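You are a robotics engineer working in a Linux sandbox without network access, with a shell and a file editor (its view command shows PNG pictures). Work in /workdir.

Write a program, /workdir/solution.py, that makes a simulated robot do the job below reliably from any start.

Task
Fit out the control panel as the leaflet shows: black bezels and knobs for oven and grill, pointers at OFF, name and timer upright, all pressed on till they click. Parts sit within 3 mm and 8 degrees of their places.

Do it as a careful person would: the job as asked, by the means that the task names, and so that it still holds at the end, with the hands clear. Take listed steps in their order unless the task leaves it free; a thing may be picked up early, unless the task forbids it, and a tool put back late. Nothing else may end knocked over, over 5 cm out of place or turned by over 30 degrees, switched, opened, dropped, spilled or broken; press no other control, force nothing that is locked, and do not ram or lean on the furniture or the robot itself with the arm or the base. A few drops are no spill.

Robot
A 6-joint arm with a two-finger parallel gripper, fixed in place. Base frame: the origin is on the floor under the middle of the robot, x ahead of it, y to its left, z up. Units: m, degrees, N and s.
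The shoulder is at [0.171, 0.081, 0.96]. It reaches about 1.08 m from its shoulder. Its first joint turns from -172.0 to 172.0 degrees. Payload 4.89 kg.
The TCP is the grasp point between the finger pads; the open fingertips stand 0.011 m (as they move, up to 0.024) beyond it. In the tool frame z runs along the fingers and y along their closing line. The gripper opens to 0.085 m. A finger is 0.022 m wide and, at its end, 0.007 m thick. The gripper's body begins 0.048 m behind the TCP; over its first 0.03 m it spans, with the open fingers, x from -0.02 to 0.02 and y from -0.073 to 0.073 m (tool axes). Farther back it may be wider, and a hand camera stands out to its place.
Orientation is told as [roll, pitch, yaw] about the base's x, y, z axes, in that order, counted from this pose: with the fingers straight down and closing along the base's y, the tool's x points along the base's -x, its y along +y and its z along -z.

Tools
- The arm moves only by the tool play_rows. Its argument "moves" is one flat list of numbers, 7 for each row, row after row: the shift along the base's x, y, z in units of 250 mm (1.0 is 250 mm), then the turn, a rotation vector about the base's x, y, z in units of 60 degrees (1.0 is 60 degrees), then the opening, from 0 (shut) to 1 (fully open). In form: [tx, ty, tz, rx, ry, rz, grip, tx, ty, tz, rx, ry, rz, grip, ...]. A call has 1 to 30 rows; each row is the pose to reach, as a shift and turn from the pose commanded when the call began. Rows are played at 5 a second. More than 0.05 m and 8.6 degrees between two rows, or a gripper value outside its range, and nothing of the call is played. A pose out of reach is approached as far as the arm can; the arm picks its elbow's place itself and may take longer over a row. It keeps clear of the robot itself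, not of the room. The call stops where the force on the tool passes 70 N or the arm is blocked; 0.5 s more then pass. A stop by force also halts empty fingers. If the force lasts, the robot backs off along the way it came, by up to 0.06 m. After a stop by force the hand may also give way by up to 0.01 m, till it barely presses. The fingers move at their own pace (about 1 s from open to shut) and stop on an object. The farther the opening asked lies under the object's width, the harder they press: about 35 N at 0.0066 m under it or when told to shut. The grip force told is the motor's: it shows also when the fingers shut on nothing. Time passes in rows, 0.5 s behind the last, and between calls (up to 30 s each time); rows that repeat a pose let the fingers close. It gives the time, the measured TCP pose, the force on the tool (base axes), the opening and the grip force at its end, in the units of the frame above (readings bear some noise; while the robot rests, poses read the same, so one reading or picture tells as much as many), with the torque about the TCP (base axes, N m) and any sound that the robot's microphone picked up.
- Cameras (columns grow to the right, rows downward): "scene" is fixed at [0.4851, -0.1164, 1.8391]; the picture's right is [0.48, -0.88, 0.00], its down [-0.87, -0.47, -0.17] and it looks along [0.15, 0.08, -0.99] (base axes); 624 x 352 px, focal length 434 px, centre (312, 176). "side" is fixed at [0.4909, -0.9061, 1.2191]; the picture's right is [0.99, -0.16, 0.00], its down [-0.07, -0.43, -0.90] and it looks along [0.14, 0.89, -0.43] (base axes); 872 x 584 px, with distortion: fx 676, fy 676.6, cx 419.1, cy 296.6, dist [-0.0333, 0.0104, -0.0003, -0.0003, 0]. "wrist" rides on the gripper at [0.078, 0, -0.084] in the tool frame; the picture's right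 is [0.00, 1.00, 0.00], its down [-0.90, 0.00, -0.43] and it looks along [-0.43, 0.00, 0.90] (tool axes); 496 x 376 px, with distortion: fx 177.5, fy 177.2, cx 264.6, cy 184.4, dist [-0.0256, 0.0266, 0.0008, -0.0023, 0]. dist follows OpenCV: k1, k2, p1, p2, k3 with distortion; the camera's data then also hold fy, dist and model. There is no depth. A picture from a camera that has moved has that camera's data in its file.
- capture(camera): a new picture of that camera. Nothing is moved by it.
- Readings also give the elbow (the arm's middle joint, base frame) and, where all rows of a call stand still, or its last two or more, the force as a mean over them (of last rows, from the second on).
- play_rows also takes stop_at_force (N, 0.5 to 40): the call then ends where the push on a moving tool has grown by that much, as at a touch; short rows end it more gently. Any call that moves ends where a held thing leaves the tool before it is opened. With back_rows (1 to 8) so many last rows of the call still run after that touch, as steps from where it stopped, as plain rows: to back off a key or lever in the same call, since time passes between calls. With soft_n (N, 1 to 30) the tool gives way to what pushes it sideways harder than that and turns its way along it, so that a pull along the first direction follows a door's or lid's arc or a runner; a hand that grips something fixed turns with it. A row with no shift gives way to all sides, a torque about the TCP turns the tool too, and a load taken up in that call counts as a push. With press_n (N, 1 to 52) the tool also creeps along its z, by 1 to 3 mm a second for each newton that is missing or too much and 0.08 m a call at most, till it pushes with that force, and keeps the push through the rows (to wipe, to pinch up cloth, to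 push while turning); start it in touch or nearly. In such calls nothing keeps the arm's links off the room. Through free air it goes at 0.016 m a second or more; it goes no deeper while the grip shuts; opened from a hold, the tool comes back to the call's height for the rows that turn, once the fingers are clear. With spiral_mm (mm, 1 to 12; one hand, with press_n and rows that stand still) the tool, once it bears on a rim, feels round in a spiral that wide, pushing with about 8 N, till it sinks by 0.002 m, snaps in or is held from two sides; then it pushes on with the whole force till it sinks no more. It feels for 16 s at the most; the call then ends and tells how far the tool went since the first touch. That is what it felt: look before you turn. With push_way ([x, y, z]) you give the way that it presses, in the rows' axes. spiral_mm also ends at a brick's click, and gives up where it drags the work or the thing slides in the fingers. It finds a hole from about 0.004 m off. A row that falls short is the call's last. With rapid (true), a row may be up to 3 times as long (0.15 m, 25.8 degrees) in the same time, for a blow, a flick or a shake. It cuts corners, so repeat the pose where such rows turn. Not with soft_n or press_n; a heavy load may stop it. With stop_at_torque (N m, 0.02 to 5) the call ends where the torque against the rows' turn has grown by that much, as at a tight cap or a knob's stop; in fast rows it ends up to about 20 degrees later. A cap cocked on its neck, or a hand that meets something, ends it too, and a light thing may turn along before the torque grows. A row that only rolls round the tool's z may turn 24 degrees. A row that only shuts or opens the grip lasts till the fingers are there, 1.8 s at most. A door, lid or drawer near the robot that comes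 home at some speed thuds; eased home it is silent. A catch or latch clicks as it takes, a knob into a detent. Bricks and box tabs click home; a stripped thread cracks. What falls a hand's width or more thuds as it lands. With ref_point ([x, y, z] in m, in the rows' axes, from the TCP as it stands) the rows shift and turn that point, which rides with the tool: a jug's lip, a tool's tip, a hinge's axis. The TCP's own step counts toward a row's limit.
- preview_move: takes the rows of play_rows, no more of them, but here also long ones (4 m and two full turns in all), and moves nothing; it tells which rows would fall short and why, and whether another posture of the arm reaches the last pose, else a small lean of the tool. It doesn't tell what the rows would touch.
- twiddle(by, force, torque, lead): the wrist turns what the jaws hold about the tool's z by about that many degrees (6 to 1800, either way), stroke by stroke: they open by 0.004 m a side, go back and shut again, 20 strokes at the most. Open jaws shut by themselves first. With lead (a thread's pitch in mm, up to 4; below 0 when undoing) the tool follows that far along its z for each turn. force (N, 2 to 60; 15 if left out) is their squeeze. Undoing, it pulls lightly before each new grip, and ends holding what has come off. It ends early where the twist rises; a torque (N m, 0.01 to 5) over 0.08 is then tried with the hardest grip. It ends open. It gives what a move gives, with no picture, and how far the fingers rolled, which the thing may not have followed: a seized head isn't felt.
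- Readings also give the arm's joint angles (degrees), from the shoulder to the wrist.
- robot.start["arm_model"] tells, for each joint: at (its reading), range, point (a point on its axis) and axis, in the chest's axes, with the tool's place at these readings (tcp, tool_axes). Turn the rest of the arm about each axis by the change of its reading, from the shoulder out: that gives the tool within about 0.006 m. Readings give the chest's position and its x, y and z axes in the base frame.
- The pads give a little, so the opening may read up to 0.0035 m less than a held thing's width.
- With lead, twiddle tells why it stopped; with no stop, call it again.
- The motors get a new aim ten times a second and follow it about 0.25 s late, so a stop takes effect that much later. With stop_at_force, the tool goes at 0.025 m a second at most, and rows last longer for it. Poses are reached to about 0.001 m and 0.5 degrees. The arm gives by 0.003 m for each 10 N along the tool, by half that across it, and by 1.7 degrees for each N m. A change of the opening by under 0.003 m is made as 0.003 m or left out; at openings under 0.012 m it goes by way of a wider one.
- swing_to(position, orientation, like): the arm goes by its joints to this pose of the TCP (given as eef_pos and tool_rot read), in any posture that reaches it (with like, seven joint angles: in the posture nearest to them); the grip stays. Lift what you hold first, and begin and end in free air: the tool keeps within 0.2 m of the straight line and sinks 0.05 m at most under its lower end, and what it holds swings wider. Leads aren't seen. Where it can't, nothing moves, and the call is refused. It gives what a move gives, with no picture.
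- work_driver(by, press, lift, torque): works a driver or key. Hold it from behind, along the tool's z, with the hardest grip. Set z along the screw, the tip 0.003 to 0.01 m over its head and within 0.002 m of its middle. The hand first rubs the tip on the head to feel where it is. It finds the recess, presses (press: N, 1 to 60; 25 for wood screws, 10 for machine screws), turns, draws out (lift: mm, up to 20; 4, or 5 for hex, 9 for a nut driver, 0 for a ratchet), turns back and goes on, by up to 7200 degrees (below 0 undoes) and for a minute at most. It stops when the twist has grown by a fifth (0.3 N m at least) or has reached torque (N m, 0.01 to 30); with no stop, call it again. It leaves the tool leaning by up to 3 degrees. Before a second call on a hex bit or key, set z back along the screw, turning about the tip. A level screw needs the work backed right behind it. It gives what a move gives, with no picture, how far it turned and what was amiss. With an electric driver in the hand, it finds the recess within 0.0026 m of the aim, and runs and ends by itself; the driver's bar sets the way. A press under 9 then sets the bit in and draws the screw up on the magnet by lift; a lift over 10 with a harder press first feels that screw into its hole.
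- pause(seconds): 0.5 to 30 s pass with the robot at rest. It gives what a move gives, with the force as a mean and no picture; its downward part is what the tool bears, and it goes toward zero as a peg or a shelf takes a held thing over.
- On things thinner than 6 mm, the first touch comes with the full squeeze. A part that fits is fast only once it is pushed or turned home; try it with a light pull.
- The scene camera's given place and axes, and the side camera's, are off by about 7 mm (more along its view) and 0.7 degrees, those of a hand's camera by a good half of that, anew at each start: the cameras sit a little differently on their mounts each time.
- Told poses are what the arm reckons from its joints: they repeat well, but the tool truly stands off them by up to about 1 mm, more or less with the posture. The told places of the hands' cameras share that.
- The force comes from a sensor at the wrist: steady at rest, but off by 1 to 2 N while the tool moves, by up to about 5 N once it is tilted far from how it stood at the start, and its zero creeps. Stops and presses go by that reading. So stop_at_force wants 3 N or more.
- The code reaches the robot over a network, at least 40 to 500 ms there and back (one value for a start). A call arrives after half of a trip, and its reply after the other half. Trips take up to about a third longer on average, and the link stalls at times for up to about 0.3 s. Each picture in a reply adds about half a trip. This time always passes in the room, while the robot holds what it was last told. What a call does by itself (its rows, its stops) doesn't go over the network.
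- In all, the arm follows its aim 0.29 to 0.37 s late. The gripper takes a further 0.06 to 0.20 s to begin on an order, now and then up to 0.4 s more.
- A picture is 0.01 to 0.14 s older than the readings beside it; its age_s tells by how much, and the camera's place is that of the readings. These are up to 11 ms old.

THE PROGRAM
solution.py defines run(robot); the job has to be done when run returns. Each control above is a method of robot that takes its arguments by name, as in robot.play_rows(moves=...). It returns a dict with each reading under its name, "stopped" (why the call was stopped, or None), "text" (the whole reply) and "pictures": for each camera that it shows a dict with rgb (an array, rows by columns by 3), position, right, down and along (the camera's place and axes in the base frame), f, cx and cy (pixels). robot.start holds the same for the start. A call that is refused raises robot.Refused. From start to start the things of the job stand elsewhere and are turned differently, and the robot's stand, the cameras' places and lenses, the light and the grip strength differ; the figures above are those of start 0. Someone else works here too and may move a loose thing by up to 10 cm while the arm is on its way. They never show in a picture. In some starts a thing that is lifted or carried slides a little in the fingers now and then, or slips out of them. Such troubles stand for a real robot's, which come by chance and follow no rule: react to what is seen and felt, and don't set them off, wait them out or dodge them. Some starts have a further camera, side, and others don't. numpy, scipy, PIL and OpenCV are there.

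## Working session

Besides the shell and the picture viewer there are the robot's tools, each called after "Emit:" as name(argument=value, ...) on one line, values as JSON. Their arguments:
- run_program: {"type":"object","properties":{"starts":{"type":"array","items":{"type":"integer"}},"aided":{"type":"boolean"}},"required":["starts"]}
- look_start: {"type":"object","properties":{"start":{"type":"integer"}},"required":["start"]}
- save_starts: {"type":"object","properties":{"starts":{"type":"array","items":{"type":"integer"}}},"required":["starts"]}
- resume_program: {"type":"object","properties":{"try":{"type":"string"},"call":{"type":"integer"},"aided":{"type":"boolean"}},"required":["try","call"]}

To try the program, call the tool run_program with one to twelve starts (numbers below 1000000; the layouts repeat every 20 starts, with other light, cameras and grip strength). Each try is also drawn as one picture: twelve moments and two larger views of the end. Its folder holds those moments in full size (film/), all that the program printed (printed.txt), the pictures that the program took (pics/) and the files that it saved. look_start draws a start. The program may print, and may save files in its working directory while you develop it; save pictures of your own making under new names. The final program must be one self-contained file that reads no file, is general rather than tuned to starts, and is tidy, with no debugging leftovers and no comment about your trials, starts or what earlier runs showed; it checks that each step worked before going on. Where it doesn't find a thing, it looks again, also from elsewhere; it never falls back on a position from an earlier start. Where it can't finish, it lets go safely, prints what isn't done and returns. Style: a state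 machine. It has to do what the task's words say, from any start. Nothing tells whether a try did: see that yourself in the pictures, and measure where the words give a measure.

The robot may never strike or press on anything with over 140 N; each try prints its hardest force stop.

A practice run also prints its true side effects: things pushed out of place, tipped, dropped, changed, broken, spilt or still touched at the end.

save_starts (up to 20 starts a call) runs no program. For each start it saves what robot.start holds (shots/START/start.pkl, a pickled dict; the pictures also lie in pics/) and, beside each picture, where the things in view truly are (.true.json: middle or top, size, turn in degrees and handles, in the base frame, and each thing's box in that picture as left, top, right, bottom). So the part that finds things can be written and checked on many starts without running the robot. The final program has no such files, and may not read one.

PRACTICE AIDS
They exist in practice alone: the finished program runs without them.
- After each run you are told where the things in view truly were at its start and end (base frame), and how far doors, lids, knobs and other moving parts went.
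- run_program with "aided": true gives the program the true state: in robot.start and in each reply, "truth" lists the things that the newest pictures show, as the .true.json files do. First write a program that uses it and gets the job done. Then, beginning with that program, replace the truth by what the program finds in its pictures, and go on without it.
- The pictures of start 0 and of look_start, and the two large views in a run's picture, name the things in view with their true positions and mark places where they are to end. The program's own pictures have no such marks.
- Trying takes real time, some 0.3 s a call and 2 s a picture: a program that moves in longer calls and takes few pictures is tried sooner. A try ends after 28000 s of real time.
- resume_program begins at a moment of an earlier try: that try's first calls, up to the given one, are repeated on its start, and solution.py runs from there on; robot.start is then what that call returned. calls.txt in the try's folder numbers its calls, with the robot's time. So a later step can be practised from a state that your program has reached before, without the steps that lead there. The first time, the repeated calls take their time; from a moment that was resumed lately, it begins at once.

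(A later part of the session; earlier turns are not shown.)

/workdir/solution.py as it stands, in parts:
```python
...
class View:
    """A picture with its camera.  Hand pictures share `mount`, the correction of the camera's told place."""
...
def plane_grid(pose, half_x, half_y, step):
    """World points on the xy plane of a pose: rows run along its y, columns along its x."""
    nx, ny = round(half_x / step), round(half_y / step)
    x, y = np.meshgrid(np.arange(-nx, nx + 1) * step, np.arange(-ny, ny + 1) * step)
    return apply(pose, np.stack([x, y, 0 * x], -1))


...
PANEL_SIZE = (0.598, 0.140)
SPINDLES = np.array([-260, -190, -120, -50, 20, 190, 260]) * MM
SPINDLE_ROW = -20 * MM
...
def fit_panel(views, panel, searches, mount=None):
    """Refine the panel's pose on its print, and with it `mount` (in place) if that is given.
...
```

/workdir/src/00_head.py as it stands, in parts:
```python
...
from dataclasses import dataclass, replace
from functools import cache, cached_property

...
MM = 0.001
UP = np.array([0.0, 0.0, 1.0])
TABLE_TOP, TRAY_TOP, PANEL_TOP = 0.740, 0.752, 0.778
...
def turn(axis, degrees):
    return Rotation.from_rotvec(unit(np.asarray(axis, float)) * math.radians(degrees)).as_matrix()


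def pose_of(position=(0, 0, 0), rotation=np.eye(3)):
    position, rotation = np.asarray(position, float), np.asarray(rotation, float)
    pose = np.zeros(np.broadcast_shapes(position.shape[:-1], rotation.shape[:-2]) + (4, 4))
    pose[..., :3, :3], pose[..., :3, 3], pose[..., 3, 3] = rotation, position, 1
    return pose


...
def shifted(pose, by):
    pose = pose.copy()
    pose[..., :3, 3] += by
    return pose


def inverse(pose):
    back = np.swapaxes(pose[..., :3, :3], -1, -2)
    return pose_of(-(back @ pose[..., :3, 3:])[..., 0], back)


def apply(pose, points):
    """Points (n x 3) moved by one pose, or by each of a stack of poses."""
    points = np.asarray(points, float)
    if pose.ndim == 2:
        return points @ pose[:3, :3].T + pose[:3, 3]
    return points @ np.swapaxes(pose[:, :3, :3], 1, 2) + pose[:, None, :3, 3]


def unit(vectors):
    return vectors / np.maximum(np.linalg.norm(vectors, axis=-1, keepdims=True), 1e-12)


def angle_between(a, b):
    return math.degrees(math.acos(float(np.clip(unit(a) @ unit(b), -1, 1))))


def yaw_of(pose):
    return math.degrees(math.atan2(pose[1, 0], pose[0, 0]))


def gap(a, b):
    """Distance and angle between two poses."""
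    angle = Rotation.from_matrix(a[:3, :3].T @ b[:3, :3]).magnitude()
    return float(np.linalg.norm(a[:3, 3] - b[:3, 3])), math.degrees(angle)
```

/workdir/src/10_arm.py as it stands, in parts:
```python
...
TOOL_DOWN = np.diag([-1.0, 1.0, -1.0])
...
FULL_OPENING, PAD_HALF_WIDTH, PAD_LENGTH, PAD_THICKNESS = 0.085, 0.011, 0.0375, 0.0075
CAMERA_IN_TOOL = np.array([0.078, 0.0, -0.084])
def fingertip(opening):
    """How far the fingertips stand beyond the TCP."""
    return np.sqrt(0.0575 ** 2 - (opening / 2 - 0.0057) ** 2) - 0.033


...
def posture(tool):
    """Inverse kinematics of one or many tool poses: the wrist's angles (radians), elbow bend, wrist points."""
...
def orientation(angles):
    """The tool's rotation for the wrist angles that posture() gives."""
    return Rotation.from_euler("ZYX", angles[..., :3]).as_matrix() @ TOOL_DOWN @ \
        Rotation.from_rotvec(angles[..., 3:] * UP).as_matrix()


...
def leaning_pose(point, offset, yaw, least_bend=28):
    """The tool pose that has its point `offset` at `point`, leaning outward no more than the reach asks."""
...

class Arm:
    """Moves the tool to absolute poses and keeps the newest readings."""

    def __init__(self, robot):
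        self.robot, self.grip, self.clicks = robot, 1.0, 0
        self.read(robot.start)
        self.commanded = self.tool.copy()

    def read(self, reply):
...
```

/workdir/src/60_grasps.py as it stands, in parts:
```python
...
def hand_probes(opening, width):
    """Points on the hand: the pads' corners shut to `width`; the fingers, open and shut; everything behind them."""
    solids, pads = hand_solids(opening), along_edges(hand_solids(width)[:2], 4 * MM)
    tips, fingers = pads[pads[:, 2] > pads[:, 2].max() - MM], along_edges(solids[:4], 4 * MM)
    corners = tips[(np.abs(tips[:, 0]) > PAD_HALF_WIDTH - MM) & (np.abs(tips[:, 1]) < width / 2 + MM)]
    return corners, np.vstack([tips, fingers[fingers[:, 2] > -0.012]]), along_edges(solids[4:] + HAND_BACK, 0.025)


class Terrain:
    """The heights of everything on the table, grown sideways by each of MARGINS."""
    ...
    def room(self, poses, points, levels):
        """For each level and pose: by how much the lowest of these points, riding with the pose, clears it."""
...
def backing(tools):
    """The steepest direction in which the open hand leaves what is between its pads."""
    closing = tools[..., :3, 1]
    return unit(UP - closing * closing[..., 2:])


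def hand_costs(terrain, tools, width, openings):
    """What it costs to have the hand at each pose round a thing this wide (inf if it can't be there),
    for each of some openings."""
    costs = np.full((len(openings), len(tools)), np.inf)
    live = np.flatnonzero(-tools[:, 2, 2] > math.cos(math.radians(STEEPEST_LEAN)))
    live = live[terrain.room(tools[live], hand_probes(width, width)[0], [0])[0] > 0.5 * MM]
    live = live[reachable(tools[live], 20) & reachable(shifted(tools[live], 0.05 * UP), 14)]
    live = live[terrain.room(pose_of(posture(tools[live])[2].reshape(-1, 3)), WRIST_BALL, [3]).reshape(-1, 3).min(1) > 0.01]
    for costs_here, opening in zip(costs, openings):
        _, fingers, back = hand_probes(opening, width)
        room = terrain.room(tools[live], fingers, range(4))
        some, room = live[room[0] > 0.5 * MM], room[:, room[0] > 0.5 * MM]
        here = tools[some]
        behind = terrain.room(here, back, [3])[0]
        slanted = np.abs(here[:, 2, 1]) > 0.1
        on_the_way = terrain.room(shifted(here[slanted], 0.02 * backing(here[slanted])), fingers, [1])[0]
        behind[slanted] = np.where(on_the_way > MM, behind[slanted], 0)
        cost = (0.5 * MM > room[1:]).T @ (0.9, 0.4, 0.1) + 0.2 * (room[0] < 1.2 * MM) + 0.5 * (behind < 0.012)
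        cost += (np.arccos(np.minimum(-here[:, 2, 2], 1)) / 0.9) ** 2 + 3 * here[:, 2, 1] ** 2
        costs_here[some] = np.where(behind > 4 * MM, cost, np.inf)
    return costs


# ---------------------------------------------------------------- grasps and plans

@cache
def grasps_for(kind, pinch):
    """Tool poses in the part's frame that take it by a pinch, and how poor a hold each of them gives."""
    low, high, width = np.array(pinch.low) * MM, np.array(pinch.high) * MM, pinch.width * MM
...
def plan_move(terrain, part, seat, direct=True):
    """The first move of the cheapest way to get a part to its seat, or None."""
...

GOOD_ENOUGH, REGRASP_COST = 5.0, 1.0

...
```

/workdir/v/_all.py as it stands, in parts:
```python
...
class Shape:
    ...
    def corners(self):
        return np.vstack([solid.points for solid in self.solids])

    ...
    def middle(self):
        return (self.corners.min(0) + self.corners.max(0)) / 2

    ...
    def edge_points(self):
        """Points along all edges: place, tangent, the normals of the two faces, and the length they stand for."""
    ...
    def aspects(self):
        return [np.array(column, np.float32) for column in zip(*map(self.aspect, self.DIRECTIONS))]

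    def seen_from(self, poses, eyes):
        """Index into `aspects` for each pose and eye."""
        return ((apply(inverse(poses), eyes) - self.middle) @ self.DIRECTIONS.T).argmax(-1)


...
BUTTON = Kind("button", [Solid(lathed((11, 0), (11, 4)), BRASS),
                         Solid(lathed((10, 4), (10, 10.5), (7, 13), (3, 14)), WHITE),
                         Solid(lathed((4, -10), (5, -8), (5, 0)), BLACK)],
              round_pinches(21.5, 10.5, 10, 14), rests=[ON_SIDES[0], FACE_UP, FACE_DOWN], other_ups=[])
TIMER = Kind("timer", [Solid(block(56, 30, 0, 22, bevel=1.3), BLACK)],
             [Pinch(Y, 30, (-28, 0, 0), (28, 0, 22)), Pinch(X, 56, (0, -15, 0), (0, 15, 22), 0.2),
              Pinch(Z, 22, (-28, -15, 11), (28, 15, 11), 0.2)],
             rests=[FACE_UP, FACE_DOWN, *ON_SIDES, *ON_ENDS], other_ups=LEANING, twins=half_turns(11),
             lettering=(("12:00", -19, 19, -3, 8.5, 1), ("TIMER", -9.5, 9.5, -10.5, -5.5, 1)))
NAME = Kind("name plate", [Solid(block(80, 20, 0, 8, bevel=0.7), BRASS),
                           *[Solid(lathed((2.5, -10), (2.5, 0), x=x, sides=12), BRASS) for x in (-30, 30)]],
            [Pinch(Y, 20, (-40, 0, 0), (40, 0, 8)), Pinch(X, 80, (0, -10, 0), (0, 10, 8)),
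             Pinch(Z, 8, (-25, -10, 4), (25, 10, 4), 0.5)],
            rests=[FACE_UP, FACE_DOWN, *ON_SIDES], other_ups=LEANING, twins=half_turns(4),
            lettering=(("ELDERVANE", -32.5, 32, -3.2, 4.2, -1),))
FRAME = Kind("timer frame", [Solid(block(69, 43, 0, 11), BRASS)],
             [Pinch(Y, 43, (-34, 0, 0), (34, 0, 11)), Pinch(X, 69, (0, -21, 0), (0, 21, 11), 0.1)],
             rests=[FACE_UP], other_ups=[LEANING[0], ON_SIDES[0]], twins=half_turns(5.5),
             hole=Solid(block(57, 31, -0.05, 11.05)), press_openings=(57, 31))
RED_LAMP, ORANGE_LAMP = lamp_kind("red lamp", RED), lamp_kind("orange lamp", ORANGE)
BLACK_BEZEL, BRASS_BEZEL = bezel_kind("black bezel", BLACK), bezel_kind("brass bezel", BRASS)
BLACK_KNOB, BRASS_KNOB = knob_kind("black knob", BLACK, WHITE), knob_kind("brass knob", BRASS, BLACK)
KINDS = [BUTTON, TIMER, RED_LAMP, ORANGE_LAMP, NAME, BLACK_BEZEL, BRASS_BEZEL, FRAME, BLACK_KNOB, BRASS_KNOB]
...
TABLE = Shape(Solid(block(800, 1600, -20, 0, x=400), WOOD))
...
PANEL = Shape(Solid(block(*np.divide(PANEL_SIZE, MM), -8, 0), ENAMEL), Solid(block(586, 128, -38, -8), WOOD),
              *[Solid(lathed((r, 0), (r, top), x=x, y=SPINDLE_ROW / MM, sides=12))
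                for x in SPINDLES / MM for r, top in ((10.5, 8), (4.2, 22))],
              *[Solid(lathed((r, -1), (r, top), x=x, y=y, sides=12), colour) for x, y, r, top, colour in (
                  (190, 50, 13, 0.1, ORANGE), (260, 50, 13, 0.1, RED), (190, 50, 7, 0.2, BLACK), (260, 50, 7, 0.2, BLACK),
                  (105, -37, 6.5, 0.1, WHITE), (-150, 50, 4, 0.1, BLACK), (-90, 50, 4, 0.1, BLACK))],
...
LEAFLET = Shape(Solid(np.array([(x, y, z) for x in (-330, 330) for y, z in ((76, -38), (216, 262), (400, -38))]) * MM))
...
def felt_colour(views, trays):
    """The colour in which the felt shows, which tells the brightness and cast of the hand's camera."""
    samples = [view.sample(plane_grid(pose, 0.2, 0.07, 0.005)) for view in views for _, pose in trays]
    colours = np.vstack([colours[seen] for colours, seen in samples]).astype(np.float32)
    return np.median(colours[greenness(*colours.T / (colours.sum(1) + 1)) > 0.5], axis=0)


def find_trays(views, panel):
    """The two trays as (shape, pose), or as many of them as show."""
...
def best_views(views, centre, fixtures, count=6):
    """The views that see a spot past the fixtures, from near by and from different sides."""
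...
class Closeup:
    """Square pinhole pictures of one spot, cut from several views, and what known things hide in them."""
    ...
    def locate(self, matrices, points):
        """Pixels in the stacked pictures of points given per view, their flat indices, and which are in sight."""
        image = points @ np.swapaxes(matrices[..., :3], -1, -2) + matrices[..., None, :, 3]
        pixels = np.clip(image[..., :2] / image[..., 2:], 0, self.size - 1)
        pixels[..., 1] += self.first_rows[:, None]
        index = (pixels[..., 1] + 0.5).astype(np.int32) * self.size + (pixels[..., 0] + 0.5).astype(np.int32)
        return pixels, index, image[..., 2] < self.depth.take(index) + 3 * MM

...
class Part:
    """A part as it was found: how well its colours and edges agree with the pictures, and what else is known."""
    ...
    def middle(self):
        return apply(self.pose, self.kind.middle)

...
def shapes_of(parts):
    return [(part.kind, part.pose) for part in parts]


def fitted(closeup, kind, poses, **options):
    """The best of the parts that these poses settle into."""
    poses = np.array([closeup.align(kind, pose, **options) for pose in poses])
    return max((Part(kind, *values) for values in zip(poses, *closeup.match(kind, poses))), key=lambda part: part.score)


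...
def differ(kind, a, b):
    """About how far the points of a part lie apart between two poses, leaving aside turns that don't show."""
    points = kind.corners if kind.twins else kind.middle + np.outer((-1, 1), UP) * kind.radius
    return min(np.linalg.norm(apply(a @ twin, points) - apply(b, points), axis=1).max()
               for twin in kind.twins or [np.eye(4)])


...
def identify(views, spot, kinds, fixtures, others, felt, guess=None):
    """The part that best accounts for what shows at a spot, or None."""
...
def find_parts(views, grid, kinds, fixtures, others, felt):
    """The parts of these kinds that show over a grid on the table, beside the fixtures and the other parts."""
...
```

```bash
cd /workdir; python3 - <<'E'
p='/workdir/src/60_grasps.py'; s=open(p).read()
s=s[:s.index('GOOD_ENOUGH, REGRASP_COST = ')]
s=s.replace('''# ---------------------------------------------------------------- grasps and plans
''','''# ---------------------------------------------------------------- grasps and plans

GOOD_ENOUGH, REGRASP_COST = 4.5, 1.0

''')
s=s.replace("+ 3 * here[:, 2, 1] ** 2\n","+ 3 * here[:, 2, 1] ** 2\n        cost += 0.04 * np.abs(posture(here)[0][:, 3])\n")
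s+='''
def plan_press(terrain, kind, seat):
    """The tool pose in which the fingertips lie on a part in its seat, and their opening; or None."""
    top, options = apply(seat, kind.corners[:, 2].max() * UP), []
    for yaw in range(0, 360, 90):
        opening, upright = kind.press_openings[yaw % 180 == 0] * MM, seat[:3, :3] @ turn(UP, yaw) @ TOOL_DOWN
        for lean in range(-45, 50, 5):
            rotation = upright @ turn(Y, lean)
            tip = (-PAD_HALF_WIDTH * np.sign(round(rotation[2, 0], 3)), 0, fingertip(opening))
            tool = pose_of(top - rotation @ tip, rotation)
            options.append((hand_costs(terrain, shifted(tool, 2 * MM * UP)[None], opening, [opening])[0, 0], tool, opening))
    cost, tool, opening = min(options, key=lambda option: option[0])
    return (tool, opening) if cost < np.inf else None
'''
open(p,'w').write(s)
p='/workdir/src/10_arm.py'; s=open(p).read()
s=s[:s.index('class Arm:')]+'''def straight_path(start, goal, step):
    """Poses along a straight line, the wrist turning the way that keeps it within its range."""
    first, last = posture(start)[0], posture(goal)[0]
    count = max(1, math.ceil(gap(start, goal)[0] / step))
    while True:
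        share = np.linspace(0, 1, count + 1)[:, None]
        poses = pose_of(start[:3, 3] + share * (goal[:3, 3] - start[:3, 3]), orientation(first + share * (last - first)))
        if max(gap(a, b)[1] for a, b in zip(poses, poses[1:])) < 8:
            return list(poses[1:])
        count += 1


class Arm:
    """Moves the tool to absolute poses and keeps the newest readings."""

    def __init__(self, robot):
        self.robot, self.grip, self.clicks = robot, FULL_OPENING, 0
        self.read(robot.start)

    def read(self, reply):
        rotation = Rotation.from_euler("xyz", reply["tool_rot"], degrees=True).as_matrix() @ TOOL_DOWN
        self.tool, self.opening = pose_of(reply["eef_pos"], rotation), reply["gripper_width"]
        self.clicks += sum(line.startswith("heard") and ("snap" in line or "click" in line)
                           for line in reply["text"].splitlines())

    def play(self, poses, **options):
        """One call of play_rows through these poses; True if it ran to its end."""
        moves = []
        for pose in poses:
            twist = Rotation.from_matrix(pose[:3, :3] @ self.tool[:3, :3].T).as_rotvec(degrees=True)
            moves += [*((pose[:3, 3] - self.tool[:3, 3]) / 0.25), *(twist / 60), self.grip / FULL_OPENING]
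        reply = self.robot.play_rows(moves=[float(value) for value in moves], **options)
        self.read(reply)
        dev_call(self, poses, options, reply)  # DEV
        return not reply["stopped"]

    def move(self, *goals, step=0.044, **options):
        """Go straight from pose to pose; False if something stopped the move."""
        poses = [self.tool]
        for goal in goals:
            if goal is goals[-1] or gap(poses[-1], goal) > (2 * MM, 0):
                poses += straight_path(poses[-1], goal, step)
        return all(self.play(poses[first:first + 30], **options) for first in range(1, len(poses), 30))

    def feel_to(self, goal, force, step=5 * MM):
        """Go slowly toward a pose; False if a touch ended the move."""
        return self.move(goal, step=step, stop_at_force=force)

    def push_down(self, force, **options):
        self.play([self.tool] * 6, press_n=force, push_way=[0, 0, -1], **options)

    def move_fingers(self, opening):
        self.grip = opening
        self.play([self.tool])
'''
open(p,'w').write(s)
E
cat > src/70_bench.py <<'E'


# ---------------------------------------------------------------- what is known of the table

@dataclass(eq=False)
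class Seat:
    """The place of a part in the panel's frame (mm)."""

    kind: Kind
    place: tuple
    tries: int = 0
    filled: bool = False

    def __str__(self):
        return f"{self.kind.name} at {self.place[0]:.0f} mm along the panel"


def leaflet_order():
    """The seats in the order of the leaflet's steps; oven and grill are the two on the right."""
    dials = [(x, SPINDLE_ROW / MM, x > 100) for x in SPINDLES[::-1] / MM]
    return [Seat(BUTTON, (105, -37, 0)), Seat(TIMER, (105, 27, -12)), Seat(RED_LAMP, (260, 50, 0)),
            Seat(ORANGE_LAMP, (190, 50, 0)), Seat(NAME, (-120, 50, 0)),
            *[Seat(BLACK_BEZEL if black else BRASS_BEZEL, (x, y, 0)) for x, y, black in dials], Seat(FRAME, (105, 27, 0)),
            *[Seat(BLACK_KNOB if black else BRASS_KNOB, (x, y, 9)) for x, y, black in dials]]


class Bench:
    """The pictures taken so far, and the fixtures and parts found in them."""

    def __init__(self):
        self.seats, self.loose, self.views, self.trays = leaflet_order(), [], [], []
        self.mount, self.panel, self.felt = np.eye(4), None, None

    def seat_pose(self, seat):
        return self.panel @ pose_of(np.array(seat.place) * MM)

    @property
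    def fixtures(self):
        front = min([pose[0, 3] for _, pose in self.trays], default=self.panel[0, 3] - 0.2) - 0.115
        return [(TABLE, pose_of((front, self.panel[1, 3], TABLE_TOP))), (PANEL, self.panel), (LEAFLET, self.panel),
                *self.trays]

    def parts(self, without=None):
        fitted_parts = [Part(seat.kind, self.seat_pose(seat)) for seat in self.seats if seat.filled]
        return fitted_parts + [part for part in self.loose if part is not without]

    def things(self, without=None):
        return self.fixtures + shapes_of(self.parts(without))

    def terrain(self, without=None):
        return Terrain(self.panel, self.things(without))

    @property
    def wanted(self):
        return [kind for kind in KINDS if any(seat.kind is kind and not seat.filled for seat in self.seats)]

    def take_stock(self, first):
        """Calibrate the camera and find the panel, the trays and the parts in the views from `first` on."""
        views = self.views[first:]
        panel, sightings = fit_panel(views, self.panel, (0.03, 0.008, 0.004), self.mount)
        trays = find_trays(views, panel) if sightings >= 20 else []
        if len(trays) < 2 and not self.trays:
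            return False
        if len(trays) == 2:
            self.panel, self.trays, self.felt = panel, trays, felt_colour(views, trays)
        self.loose = []
        self.add_finds(first, plane_grid(self.panel @ pose_of((0.02, -0.13, TABLE_TOP - PANEL_TOP)), 0.58, 0.22, 2 * MM))
        return True

    def add_finds(self, first, grid):
        found = find_parts(self.views[first:], grid, self.wanted, self.fixtures, self.parts(), self.felt)
        self.loose += [replace(part, first_view=first) for part in found]

    def still_there(self, part, views):
        """False if these views see the place of a part and it isn't there."""
        views = best_views(views, part.middle, self.fixtures)
        if len(views) < 2:
            return True
        closeup = Closeup(views, part.middle, part.kind.radius + 0.012, self.things(part), self.felt)
        again = fitted(closeup, part.kind, [part.pose])
        dev_note("still", part.kind.name, again.colour, again.edges, differ(part.kind, again.pose, part.pose) / MM)  # DEV
        return again.convincing and differ(part.kind, again.pose, part.pose) < 5 * MM

    def review(self, first, spot, reach):
        """Bring the parts round a spot up to date with the views from `first` on."""
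        self.loose = [part for part in self.loose
                      if np.linalg.norm((part.middle - spot)[:2]) > reach or self.still_there(part, self.views[first:])]
        self.add_finds(first, plane_grid(pose_of((*spot[:2], TABLE_TOP)), reach, reach, 2 * MM))

    def examine(self, part):
        """The part as all views of it show it, in place of what was known; None if they show none."""
        seen = identify(self.views[part.first_view:], part.middle, self.wanted, self.fixtures, self.parts(part),
                        self.felt, guess=part)
        self.loose.remove(part)
        if seen:
            self.loose.append(replace(seen, first_view=part.first_view, failures=part.failures))
        return seen and self.loose[-1]

    def in_hand(self, view, kind, expected):
        """A held part as one view shows it: it can have slid and swung only between the pads."""
        x, y, z = view.tool[:3, :3].T
        closeup = Closeup([view], apply(expected, kind.middle), kind.radius + 0.015, self.things(), self.felt, 0.6 * MM)
        freedom = np.array([(*x, 0, 0, 0), (*z, 0, 0, 0), (0, 0, 0, *y)])
        seen = fitted(closeup, kind, [expected], freedom=freedom)
        dev_hand(closeup, view, kind, expected, seen)  # DEV
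        return seen
E
cat > src/80_job.py <<'E'


# ---------------------------------------------------------------- the state machine

LOOKOUTS = [(0.60, -0.05, 1.05), (0.62, 0.22, 1.05), (0.62, -0.30, 1.05)]
# Rows of camera places in the panel's frame: first x, last x, pictures, y, height over the floor, yaw of the hand.
SURVEY_ROWS = [(-0.31, 0.21, 5, -0.03, 0.94, 0), (0.45, -0.48, 10, -0.27, 0.94, 0),
               (-0.40, 0.53, 10, -0.14, 0.94, 180), (0.31, -0.21, 5, -0.01, 0.98, 180)]
MOST_TRIES, MOST_SURVEYS = 12, 5
HOVER, HEADROOM = 0.03, 0.012
NO_LOAD = np.zeros((0, 3))


class State(Enum):
    FIND_PANEL, SURVEY, CHOOSE, SEARCH, LOOK, GRASP, CARRY, SET_DOWN, INSERT, PRESS, INSPECT, DONE = range(12)


class Job:
    """Each state is a method that does one step, checks it and returns the next state."""

    def __init__(self, robot):
        self.robot, self.arm, self.bench = robot, Arm(robot), Bench()
        self.state, self.surveys = State.FIND_PANEL, 0
        self.seat = self.part = self.plan = self.terrain = self.lost_at = None
        self.clicks_before = 0

    def run(self):
        while self.state is not State.DONE:
            dev_state(self)  # DEV
            self.state = getattr(self, self.state.name.lower())()

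    # ------------------------------------------------------------ moves and pictures

    def picture(self, keep=True):
        view = View(self.robot.capture(camera="wrist")["pictures"]["wrist"], self.arm.tool, self.arm.opening,
                    self.bench.mount)
        if keep:
            self.bench.views.append(view)
        return view

    def shortfall(self, poses, load=NO_LOAD):
        """How much higher each pose has to be for the hand and its load to pass safely."""
        narrow, wide = sorted(round(opening, 3) for opening in (self.arm.opening, self.arm.grip if load is NO_LOAD else self.arm.opening))
        points = np.vstack([*hand_probes(wide, narrow)[1:], load])
        return HEADROOM - self.terrain.room(np.array(poses), points, [3])[0]

    def raised(self, pose, load=NO_LOAD):
        return shifted(pose, max(0, self.shortfall([pose], load)[0]) * UP)

    def travel(self, goal, load=NO_LOAD):
        """Go to a pose, no higher than it takes to clear everything on the way."""
        start = self.arm.tool
        path = np.array([start] + straight_path(start, goal, 0.01))
        short = self.shortfall(path, load)
        height = (path[:, 2, 3] + short)[short > 0].max(initial=0)
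        over_start, over_goal = (shifted(pose, max(0, height - pose[2, 3]) * UP) for pose in (start, goal))
        return self.arm.move(over_start, over_goal, goal)

    def picture_from(self, camera, yaw):
        """Take a picture with the camera at, or safely over, this place."""
        tool = leaning_pose(camera, CAMERA_IN_TOOL, yaw)
        if tool is not None:
            self.travel(self.raised(tool))
            self.picture()

    def back_off(self):
        self.arm.move(shifted(self.arm.tool, HOVER * backing(self.arm.tool)))

    def let_go(self, opening):
        self.arm.move_fingers(opening)
        self.back_off()

    def lose(self, place):
        """The part isn't where it should be: look for it round a place."""
        self.lost_at = place
        self.terrain = self.bench.terrain()
        return State.SEARCH

    @property
    def holding(self):
        width = self.plan.pinch.width * MM
        return self.arm.opening > 5 * MM if self.plan.pinch.rough else -5 * MM < self.arm.opening - width < 3 * MM

    def plan_for(self, part):
        direct = part.legible and part.failures % 2 == 0
        return plan_move(self.bench.terrain(part), part, self.bench.seat_pose(self.seat), direct)

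    def hover_pose(self):
        self.arm.grip = self.plan.start.opening
        return shifted(self.plan.tool, (HOVER + 0.01) * backing(self.plan.tool))

    # ------------------------------------------------------------ states

    def find_panel(self):
        views = [View(self.robot.start["pictures"]["scene"])]
        for lookout in LOOKOUTS:
            self.arm.move(pose_of(lookout, TOOL_DOWN))
            views.append(self.picture(keep=False))
            self.bench.panel = find_panel(views)
            if self.bench.panel is not None:
                return State.SURVEY
        return State.DONE

    def survey(self):
        """Picture the panel and both trays, from other places each time."""
        bench, first = self.bench, len(self.bench.views)
        if self.surveys == MOST_SURVEYS:
            return State.INSPECT if bench.trays else State.DONE
        offset = np.array([(0, 0), (0.05, 0.03), (-0.05, -0.03)][self.surveys % 3])
        self.surveys += 1
        self.terrain, self.arm.grip = bench.terrain(), FULL_OPENING
        for first_x, last_x, count, y, height, yaw in SURVEY_ROWS:
            for x in np.linspace(first_x, last_x, count):
                place = apply(bench.panel, (*(offset + (x, y)), height - PANEL_TOP))
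                self.picture_from(place, yaw + yaw_of(bench.panel))
        return State.CHOOSE if bench.take_stock(first) else State.SURVEY

    def choose(self):
        """Take the next seat in the leaflet's order, and a part for it that the hand can get at."""
        bench = self.bench
        self.seat = next((seat for seat in bench.seats if not seat.filled and seat.tries < MOST_TRIES), None)
        if self.seat is None:
            return State.INSPECT
        self.seat.tries += 1
        self.terrain = bench.terrain()
        parts = [part for part in bench.loose if part.kind is self.seat.kind]
        for self.part in sorted(parts, key=lambda part: (part.failures, round(-part.middle[2], 2), -part.edges)):
            self.plan = self.plan_for(self.part)
            if self.plan:
                return State.LOOK
        if parts:
            return self.lose(parts[0].middle)
        self.seat.tries += MOST_TRIES // 3
        return State.SURVEY

    def search(self):
        """Picture the surroundings of the place where a part went missing."""
        first, self.arm.grip = len(self.bench.views), FULL_OPENING
        for x, y in ((0.02, -0.09), (0.02, 0.0), (0.02, 0.09), (-0.12, 0.09), (-0.12, 0.0), (-0.12, -0.09)):
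            self.picture_from(np.array([*(self.lost_at[:2] + (x, y)), 0.95]), 0)
        self.bench.review(first, self.lost_at, 0.15)
        return State.CHOOSE

    def look(self):
        """Picture the part from near by, last from just over it, and plan the grasp on that."""
        bench, spot, first = self.bench, self.part.middle, len(self.bench.views)
        hover = self.hover_pose()
        aside = unit(hover[:3, 1] * (1, 1, 0))
        yaw = math.degrees(math.atan2(-aside[0], aside[1]))
        for side in (-1, 1):
            self.picture_from(spot + 0.07 * side * aside + 0.13 * UP, yaw)
        self.travel(self.raised(hover))
        self.picture()
        bench.review(first, spot, 0.08)
        near = [part for part in bench.loose if part.kind is self.seat.kind and np.linalg.norm(part.middle - spot) < 0.02]
        self.part = bench.examine(near[0]) if near else None
        if not self.part or self.part.kind is not self.seat.kind:
            return self.lose(spot)
        dev_part(self)  # DEV
        self.plan, self.terrain = self.plan_for(self.part), bench.terrain()
        return State.GRASP if self.plan else State.CHOOSE

    def grasp(self):
        arm, plan = self.arm, self.plan
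        self.travel(self.raised(self.hover_pose()))
        arm.feel_to(plan.tool, 7)
        if gap(arm.tool, plan.tool)[0] < 2.5 * MM:
            arm.move_fingers(0)
            if self.holding:
                self.bench.loose.remove(self.part)
                self.terrain = self.bench.terrain()
                plan.grasp = inverse(self.part.pose) @ shifted(arm.tool, (plan.tool - arm.tool)[:3, 3] @ np.outer(arm.tool[:3, 1], arm.tool[:3, 1]))
                return State.CARRY
        self.part.failures += 1
        self.let_go(plan.start.opening)
        return State.CHOOSE

    def carry(self):
        """Lift the part, bring it over its goal, and see how it sits in the fingers."""
        arm, plan, bench, kind = self.arm, self.plan, self.bench, self.part.kind
        local = apply(inverse(bench.panel) @ self.part.pose, kind.corners)
        under = (local[:, 1] + PANEL_SIZE[1] / 2).max() + 2 * MM
        if under > 0 and local[:, 2].max() < -8 * MM and np.abs(local[:, 0]).min() < PANEL_SIZE[0] / 2:
            arm.feel_to(shifted(arm.tool, MM * UP - under * bench.panel[:3, 1]), 15)
        arm.feel_to(shifted(arm.tool, 0.016 * UP), 15)
        load = apply(inverse(plan.grasp), kind.edge_points[0])
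        if self.holding:
            self.travel(self.raised(shifted(plan.goal.pose @ plan.grasp, 0.015 * UP), load), load)
        if not self.holding:
            return self.lose(arm.tool[:3, 3])
        view = self.picture(keep=False)
        bench.in_hand(view, kind, arm.tool @ inverse(plan.grasp))
        if plan.goal.seated:
            dev_panel(self, view)  # DEV
        return State.INSERT if plan.goal.seated else State.SET_DOWN

    def set_down(self):
        plan = self.plan
        self.arm.feel_to(shifted(plan.goal.pose @ plan.grasp, -2 * MM * UP), 4, 3 * MM)
        self.let_go(plan.goal.opening)
        self.bench.loose.append(Part(self.part.kind, plan.goal.pose, first_view=len(self.bench.views)))
        return State.CHOOSE

    def insert(self):
        """Lower the part into its seat, feeling round for it if it lands on the rim."""
        arm, plan = self.arm, self.plan
        goal, self.clicks_before = plan.goal.pose @ plan.grasp, arm.clicks
        if not arm.feel_to(goal, 5, 2.5 * MM) and arm.tool[2, 3] > goal[2, 3] + 2 * MM and self.holding:
            arm.push_down(10, spiral_mm=5)
        dev_note("inserted", (arm.tool[:3, 3] - goal[:3, 3]) / MM)  # DEV
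        self.let_go(plan.goal.opening)
        return State.PRESS

    def press(self):
        """Feel that the part is in its seat, and press it home with the fingertips."""
        arm, seat = self.arm, self.seat
        pose = self.bench.seat_pose(seat)
        home, arm.grip = plan_press(self.terrain, seat.kind, pose)
        self.travel(shifted(home, 0.014 * UP))
        if not arm.feel_to(shifted(home, -4 * MM * UP), 4, 2.5 * MM) and arm.tool[2, 3] < home[2, 3] + 7 * MM:
            for force in (30, 45):
                arm.push_down(force)
                dev_note("pressed", force, (arm.tool[:3, 3] - home[:3, 3]) / MM, arm.clicks - self.clicks_before)  # DEV
                clicked = arm.clicks > self.clicks_before or not seat.kind.clicks
                seat.filled = clicked and abs(arm.tool[2, 3] - home[2, 3]) < 2.5 * MM
                if seat.filled:
                    break
        arm.move(shifted(arm.tool, HOVER * UP))
        return State.CHOOSE if seat.filled else self.lose(pose[:3, 3])

    def inspect(self):
        self.terrain, self.arm.grip = self.bench.terrain(), FULL_OPENING
        for x in np.linspace(-0.27, 0.27, 6):
            self.picture_from(apply(self.bench.panel, (x, -0.05, 0.18)), -90)
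        return State.DONE


def run(robot):
    job = Job(robot)
    job.run()
    for seat in job.bench.seats:
        if not seat.filled:
            print("Not done:", seat)
E
sed -i 's/^from functools/from enum import Enum\nfrom functools/' src/00_head.py
cat > dev_hooks.py <<'E'


import time, pickle, resource
_T = dict(t=0, n=0, k=0)
def _f(x):
    if isinstance(x, (np.ndarray, list, tuple)): return '(' + ' '.join(_f(v) for v in x) + ')'
    if isinstance(x, (float, np.floating)): return f'{x:.2f}' if abs(x) < 1 else f'{x:.1f}'
    return str(x)
_LOG = []
def dev_note(*a):
    open('log.txt', 'a').write('    ' + ' '.join(_f(x) for x in a) + '\n')
def dev_call(arm, poses, options, reply):
    _T['t'] = reply['time_s']; _T['n'] += 1
    heard = [l for l in reply['text'].splitlines() if l.startswith('heard')]
    dev_note('call', len(poses), {k: v for k, v in options.items() if k != 'push_way'} or '', 'err', (arm.tool[:3, 3] - poses[-1][:3, 3]) / MM, gap(arm.tool, poses[-1])[1], 'F', reply['force'], 'w', arm.opening / MM, str(reply['stopped'] or '')[:150], *heard)
    if 'spiral_mm' in options: dev_note(reply['text'][:400].replace('\n', ' | '))
def dev_state(job):
    s = f"{_T['t']:.0f}s cpu{time.process_time():.0f} {job.state.name} {job.seat or ''}"
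    if job.state is State.GRASP:
        pl = job.plan; g = pl.goal.pose @ pl.grasp
        s += f" pinch{job.part.kind.pinches.index(pl.pinch)} cost{pl.cost:.1f} lean{angle_between(pl.tool[:3,2],-UP):.0f}>{angle_between(g[:3,2],-UP):.0f} open{pl.start.opening*1000:.0f} " + (f"rise{(pl.goal.pose[2,3]-job.bench.seat_pose(job.seat)[2,3])*1000:.1f}" if pl.goal.seated else 'REST')
    if job.state is State.INSPECT: s += f" rss{resource.getrusage(0).ru_maxrss//1024}"
    open('log.txt', 'a').write(s + '\n')
    if job.state in (State.SEARCH, State.SURVEY, State.INSPECT): print(s)
    if job.state is State.CHOOSE and not _T.get('dumped') == job.surveys:
        _T['dumped'] = job.surveys
        for q in job.bench.loose: dev_note('found', q.kind.name, q.middle * 1000, angle_between(q.pose[:3, 2], UP), q.colour, q.edges, q.level, q.legible)
def _draw(cu, items, zoom=3):
    im = cv2.resize(np.clip(cu.colours, 0, 255).astype(np.uint8), None, fx=zoom, fy=zoom, interpolation=cv2.INTER_CUBIC)
    for shape, pose, col in items:
        a = shape.seen_from(pose, cu.eyes); pts = shape.aspects[0][a] @ pose[:3, :3].T + pose[:3, 3]
        px, _, ok = cu.locate(cu.matrices, pts)
        for p in px[ok]:
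            x, y = np.round((p + 0.5) * zoom - 0.5).astype(int); im[max(y, 0):y + 2, max(x, 0):x + 2] = col
    return np.hstack(np.split(im, len(cu.eyes)))
def _save(name, im):
    _T['k'] += 1; n = f"d{_T['k']:03d}_{name.replace(' ', '_')}.png"; cv2.imwrite(n, np.ascontiguousarray(im[..., ::-1])); return n
def dev_part(job):
    q, b = job.part, job.bench
    cu = Closeup(best_views(b.views[q.first_view:], q.middle, b.fixtures), q.middle, q.kind.radius + 0.012, b.things(q), b.felt)
    dev_note('part', q.kind.name, q.middle * 1000, 'tilt', angle_between(q.pose[:3, 2], UP), 'yaw', yaw_of(q.pose), q.colour, q.edges, q.level, q.legible, _save('look_' + q.kind.name, _draw(cu, [(q.kind, q.pose, (0, 255, 255))], 2)))
def dev_hand(cu, view, kind, expected, seen):
    R = view.tool[:3, :3]
    d = (seen.middle - apply(expected, kind.middle)) @ R / MM
    a = Rotation.from_matrix(seen.pose[:3, :3] @ expected[:3, :3].T).as_rotvec(degrees=True) @ R
    n = _save('hand_' + kind.name, np.hstack([_draw(cu, [(kind, expected, (255, 0, 255))]), _draw(cu, [(kind, seen.pose, (0, 255, 255))])]))
    dev_note('hand', kind.name, 'shift', d, 'turn', a, seen.colour, seen.edges, n)
def dev_panel(job, view):
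    b = job.bench; p, n = fit_panel([view], b.panel, (0.004, 0.004))
    dev_note('local panel', n, (apply(p, np.array(job.seat.place) * MM) - b.seat_pose(job.seat)[:3, 3]) / MM, yaw_of(p) - yaw_of(b.panel))
_run = run
def run(robot):
    job = Job(robot)
    try:
        job.run()
    finally:
        b = job.bench
        pickle.dump(dict(panel=b.panel, mount=b.mount, trays=[p for _, p in b.trays], felt=b.felt, views=[{k: v for k, v in w.__dict__.items() if k != 'cover'} for w in b.views]), open('bench.pkl', 'wb'))
    print('undone', [str(s) for s in b.seats if not s.filled], 'tries', [s.tries for s in b.seats])
E
cat > build.sh <<'E'
cd /workdir
if [ "$1" = final ]; then cat src/[0-9]*.py | grep -v '# DEV$' > solution.py; else cat src/[0-9]*.py dev_hooks.py > solution.py; fi
python3 -c "import ast;ast.parse(open('/workdir/solution.py').read())"; wc -l solution.py
E
bash build.sh; python3 -m pyflakes solution.py 2>&1 | head
```

```text
1755 solution.py
python3.13: No module named pyflakes
```

Emit:
run_program(starts=[44])

```text
start 44: the program ran to its end; ended at 1341 s after 713 calls; force stops 0; side effects: none; picture: runs/009_start44/film.png
truly, at the start (base frame, m): blue control panel middle [0.824, -0.035, 0.77], turned -89.0 degrees; brass bezel middle [0.573, 0.367, 0.755], turned -81.0 degrees; brass bezel middle [0.566, 0.235, 0.756], turned -99.0 degrees; brass bezel middle [0.596, 0.071, 0.756], turned -90.0 degrees; brass bezel middle [0.612, -0.038, 0.756], turned -28.0 degrees; brass bezel middle [0.708, 0.358, 0.754], turned -34.0 degrees; black bezel middle [0.596, 0.155, 0.756], turned -90.0 degrees; black bezel middle [0.674, 0.239, 0.756], turned -90.0 degrees; timer module middle [0.674, -0.283, 0.763], turned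 -90.0 degrees; brass pointer knob middle [0.597, -0.127, 0.766], turned -70.0 degrees; brass pointer knob middle [0.597, -0.296, 0.766], turned -125.0 degrees; brass pointer knob middle [0.597, -0.378, 0.766], turned -30.0 degrees; brass pointer knob middle [0.675, -0.127, 0.766], turned -100.0 degrees; brass pointer knob middle [0.674, -0.2, 0.766], turned -160.0 degrees; black pointer knob middle [0.597, -0.21, 0.766], turned -55.0 degrees; black pointer knob middle [0.597, -0.463, 0.766], turned -110.0 degrees
truly, at the end (base frame, m): blue control panel middle [0.824, -0.035, 0.77], turned -89.0 degrees; brass bezel middle [0.798, 0.155, 0.782], turned 104.0 degrees; brass bezel middle [0.8, 0.084, 0.782], turned -93.0 degrees; brass bezel middle [0.802, -0.055, 0.782], turned 38.0 degrees; brass bezel middle [0.802, 0.015, 0.782], turned 178.0 degrees; brass bezel middle [0.796, 0.225, 0.782], turned -130.0 degrees; black bezel middle [0.808, -0.295, 0.782], turned -38.0 degrees; black bezel middle [0.806, -0.225, 0.782], turned -88.0 degrees; timer module middle [0.852, -0.139, 0.777], turned -89.0 degrees; brass pointer knob middle [0.798, 0.225, 0.801], turned -89.0 degrees; brass pointer knob middle [0.801, 0.085, 0.801], turned -89.0 degrees; brass pointer knob middle [0.802, 0.015, 0.801], turned -89.0 degrees; brass pointer knob middle [0.804, -0.055, 0.801], turned -89.0 degrees; brass pointer knob middle [0.799, 0.155, 0.801], turned -88.0 degrees; black pointer knob middle [0.81, -0.295, 0.801], turned -88.0 degrees; black pointer knob middle [0.808, -0.225, 0.801], turned -88.0 degrees
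2s cpu1 SURVEY 
175s cpu48 SEARCH timer at 105 mm along the panel
186s cpu55 SURVEY timer at 105 mm along the panel
256s cpu76 SURVEY timer at 105 mm along the panel
340s cpu104 SURVEY timer at 105 mm along the panel
1122s cpu244 SEARCH brass knob at 20 mm along the panel
1328s cpu270 INSPECT  rss501
undone ['timer at 105 mm along the panel'] tries [1, 16, 3, 1, 1, 1, 1, 1, 1, 1, 1, 1, 1, 1, 1, 2, 1, 1, 1, 1]
```

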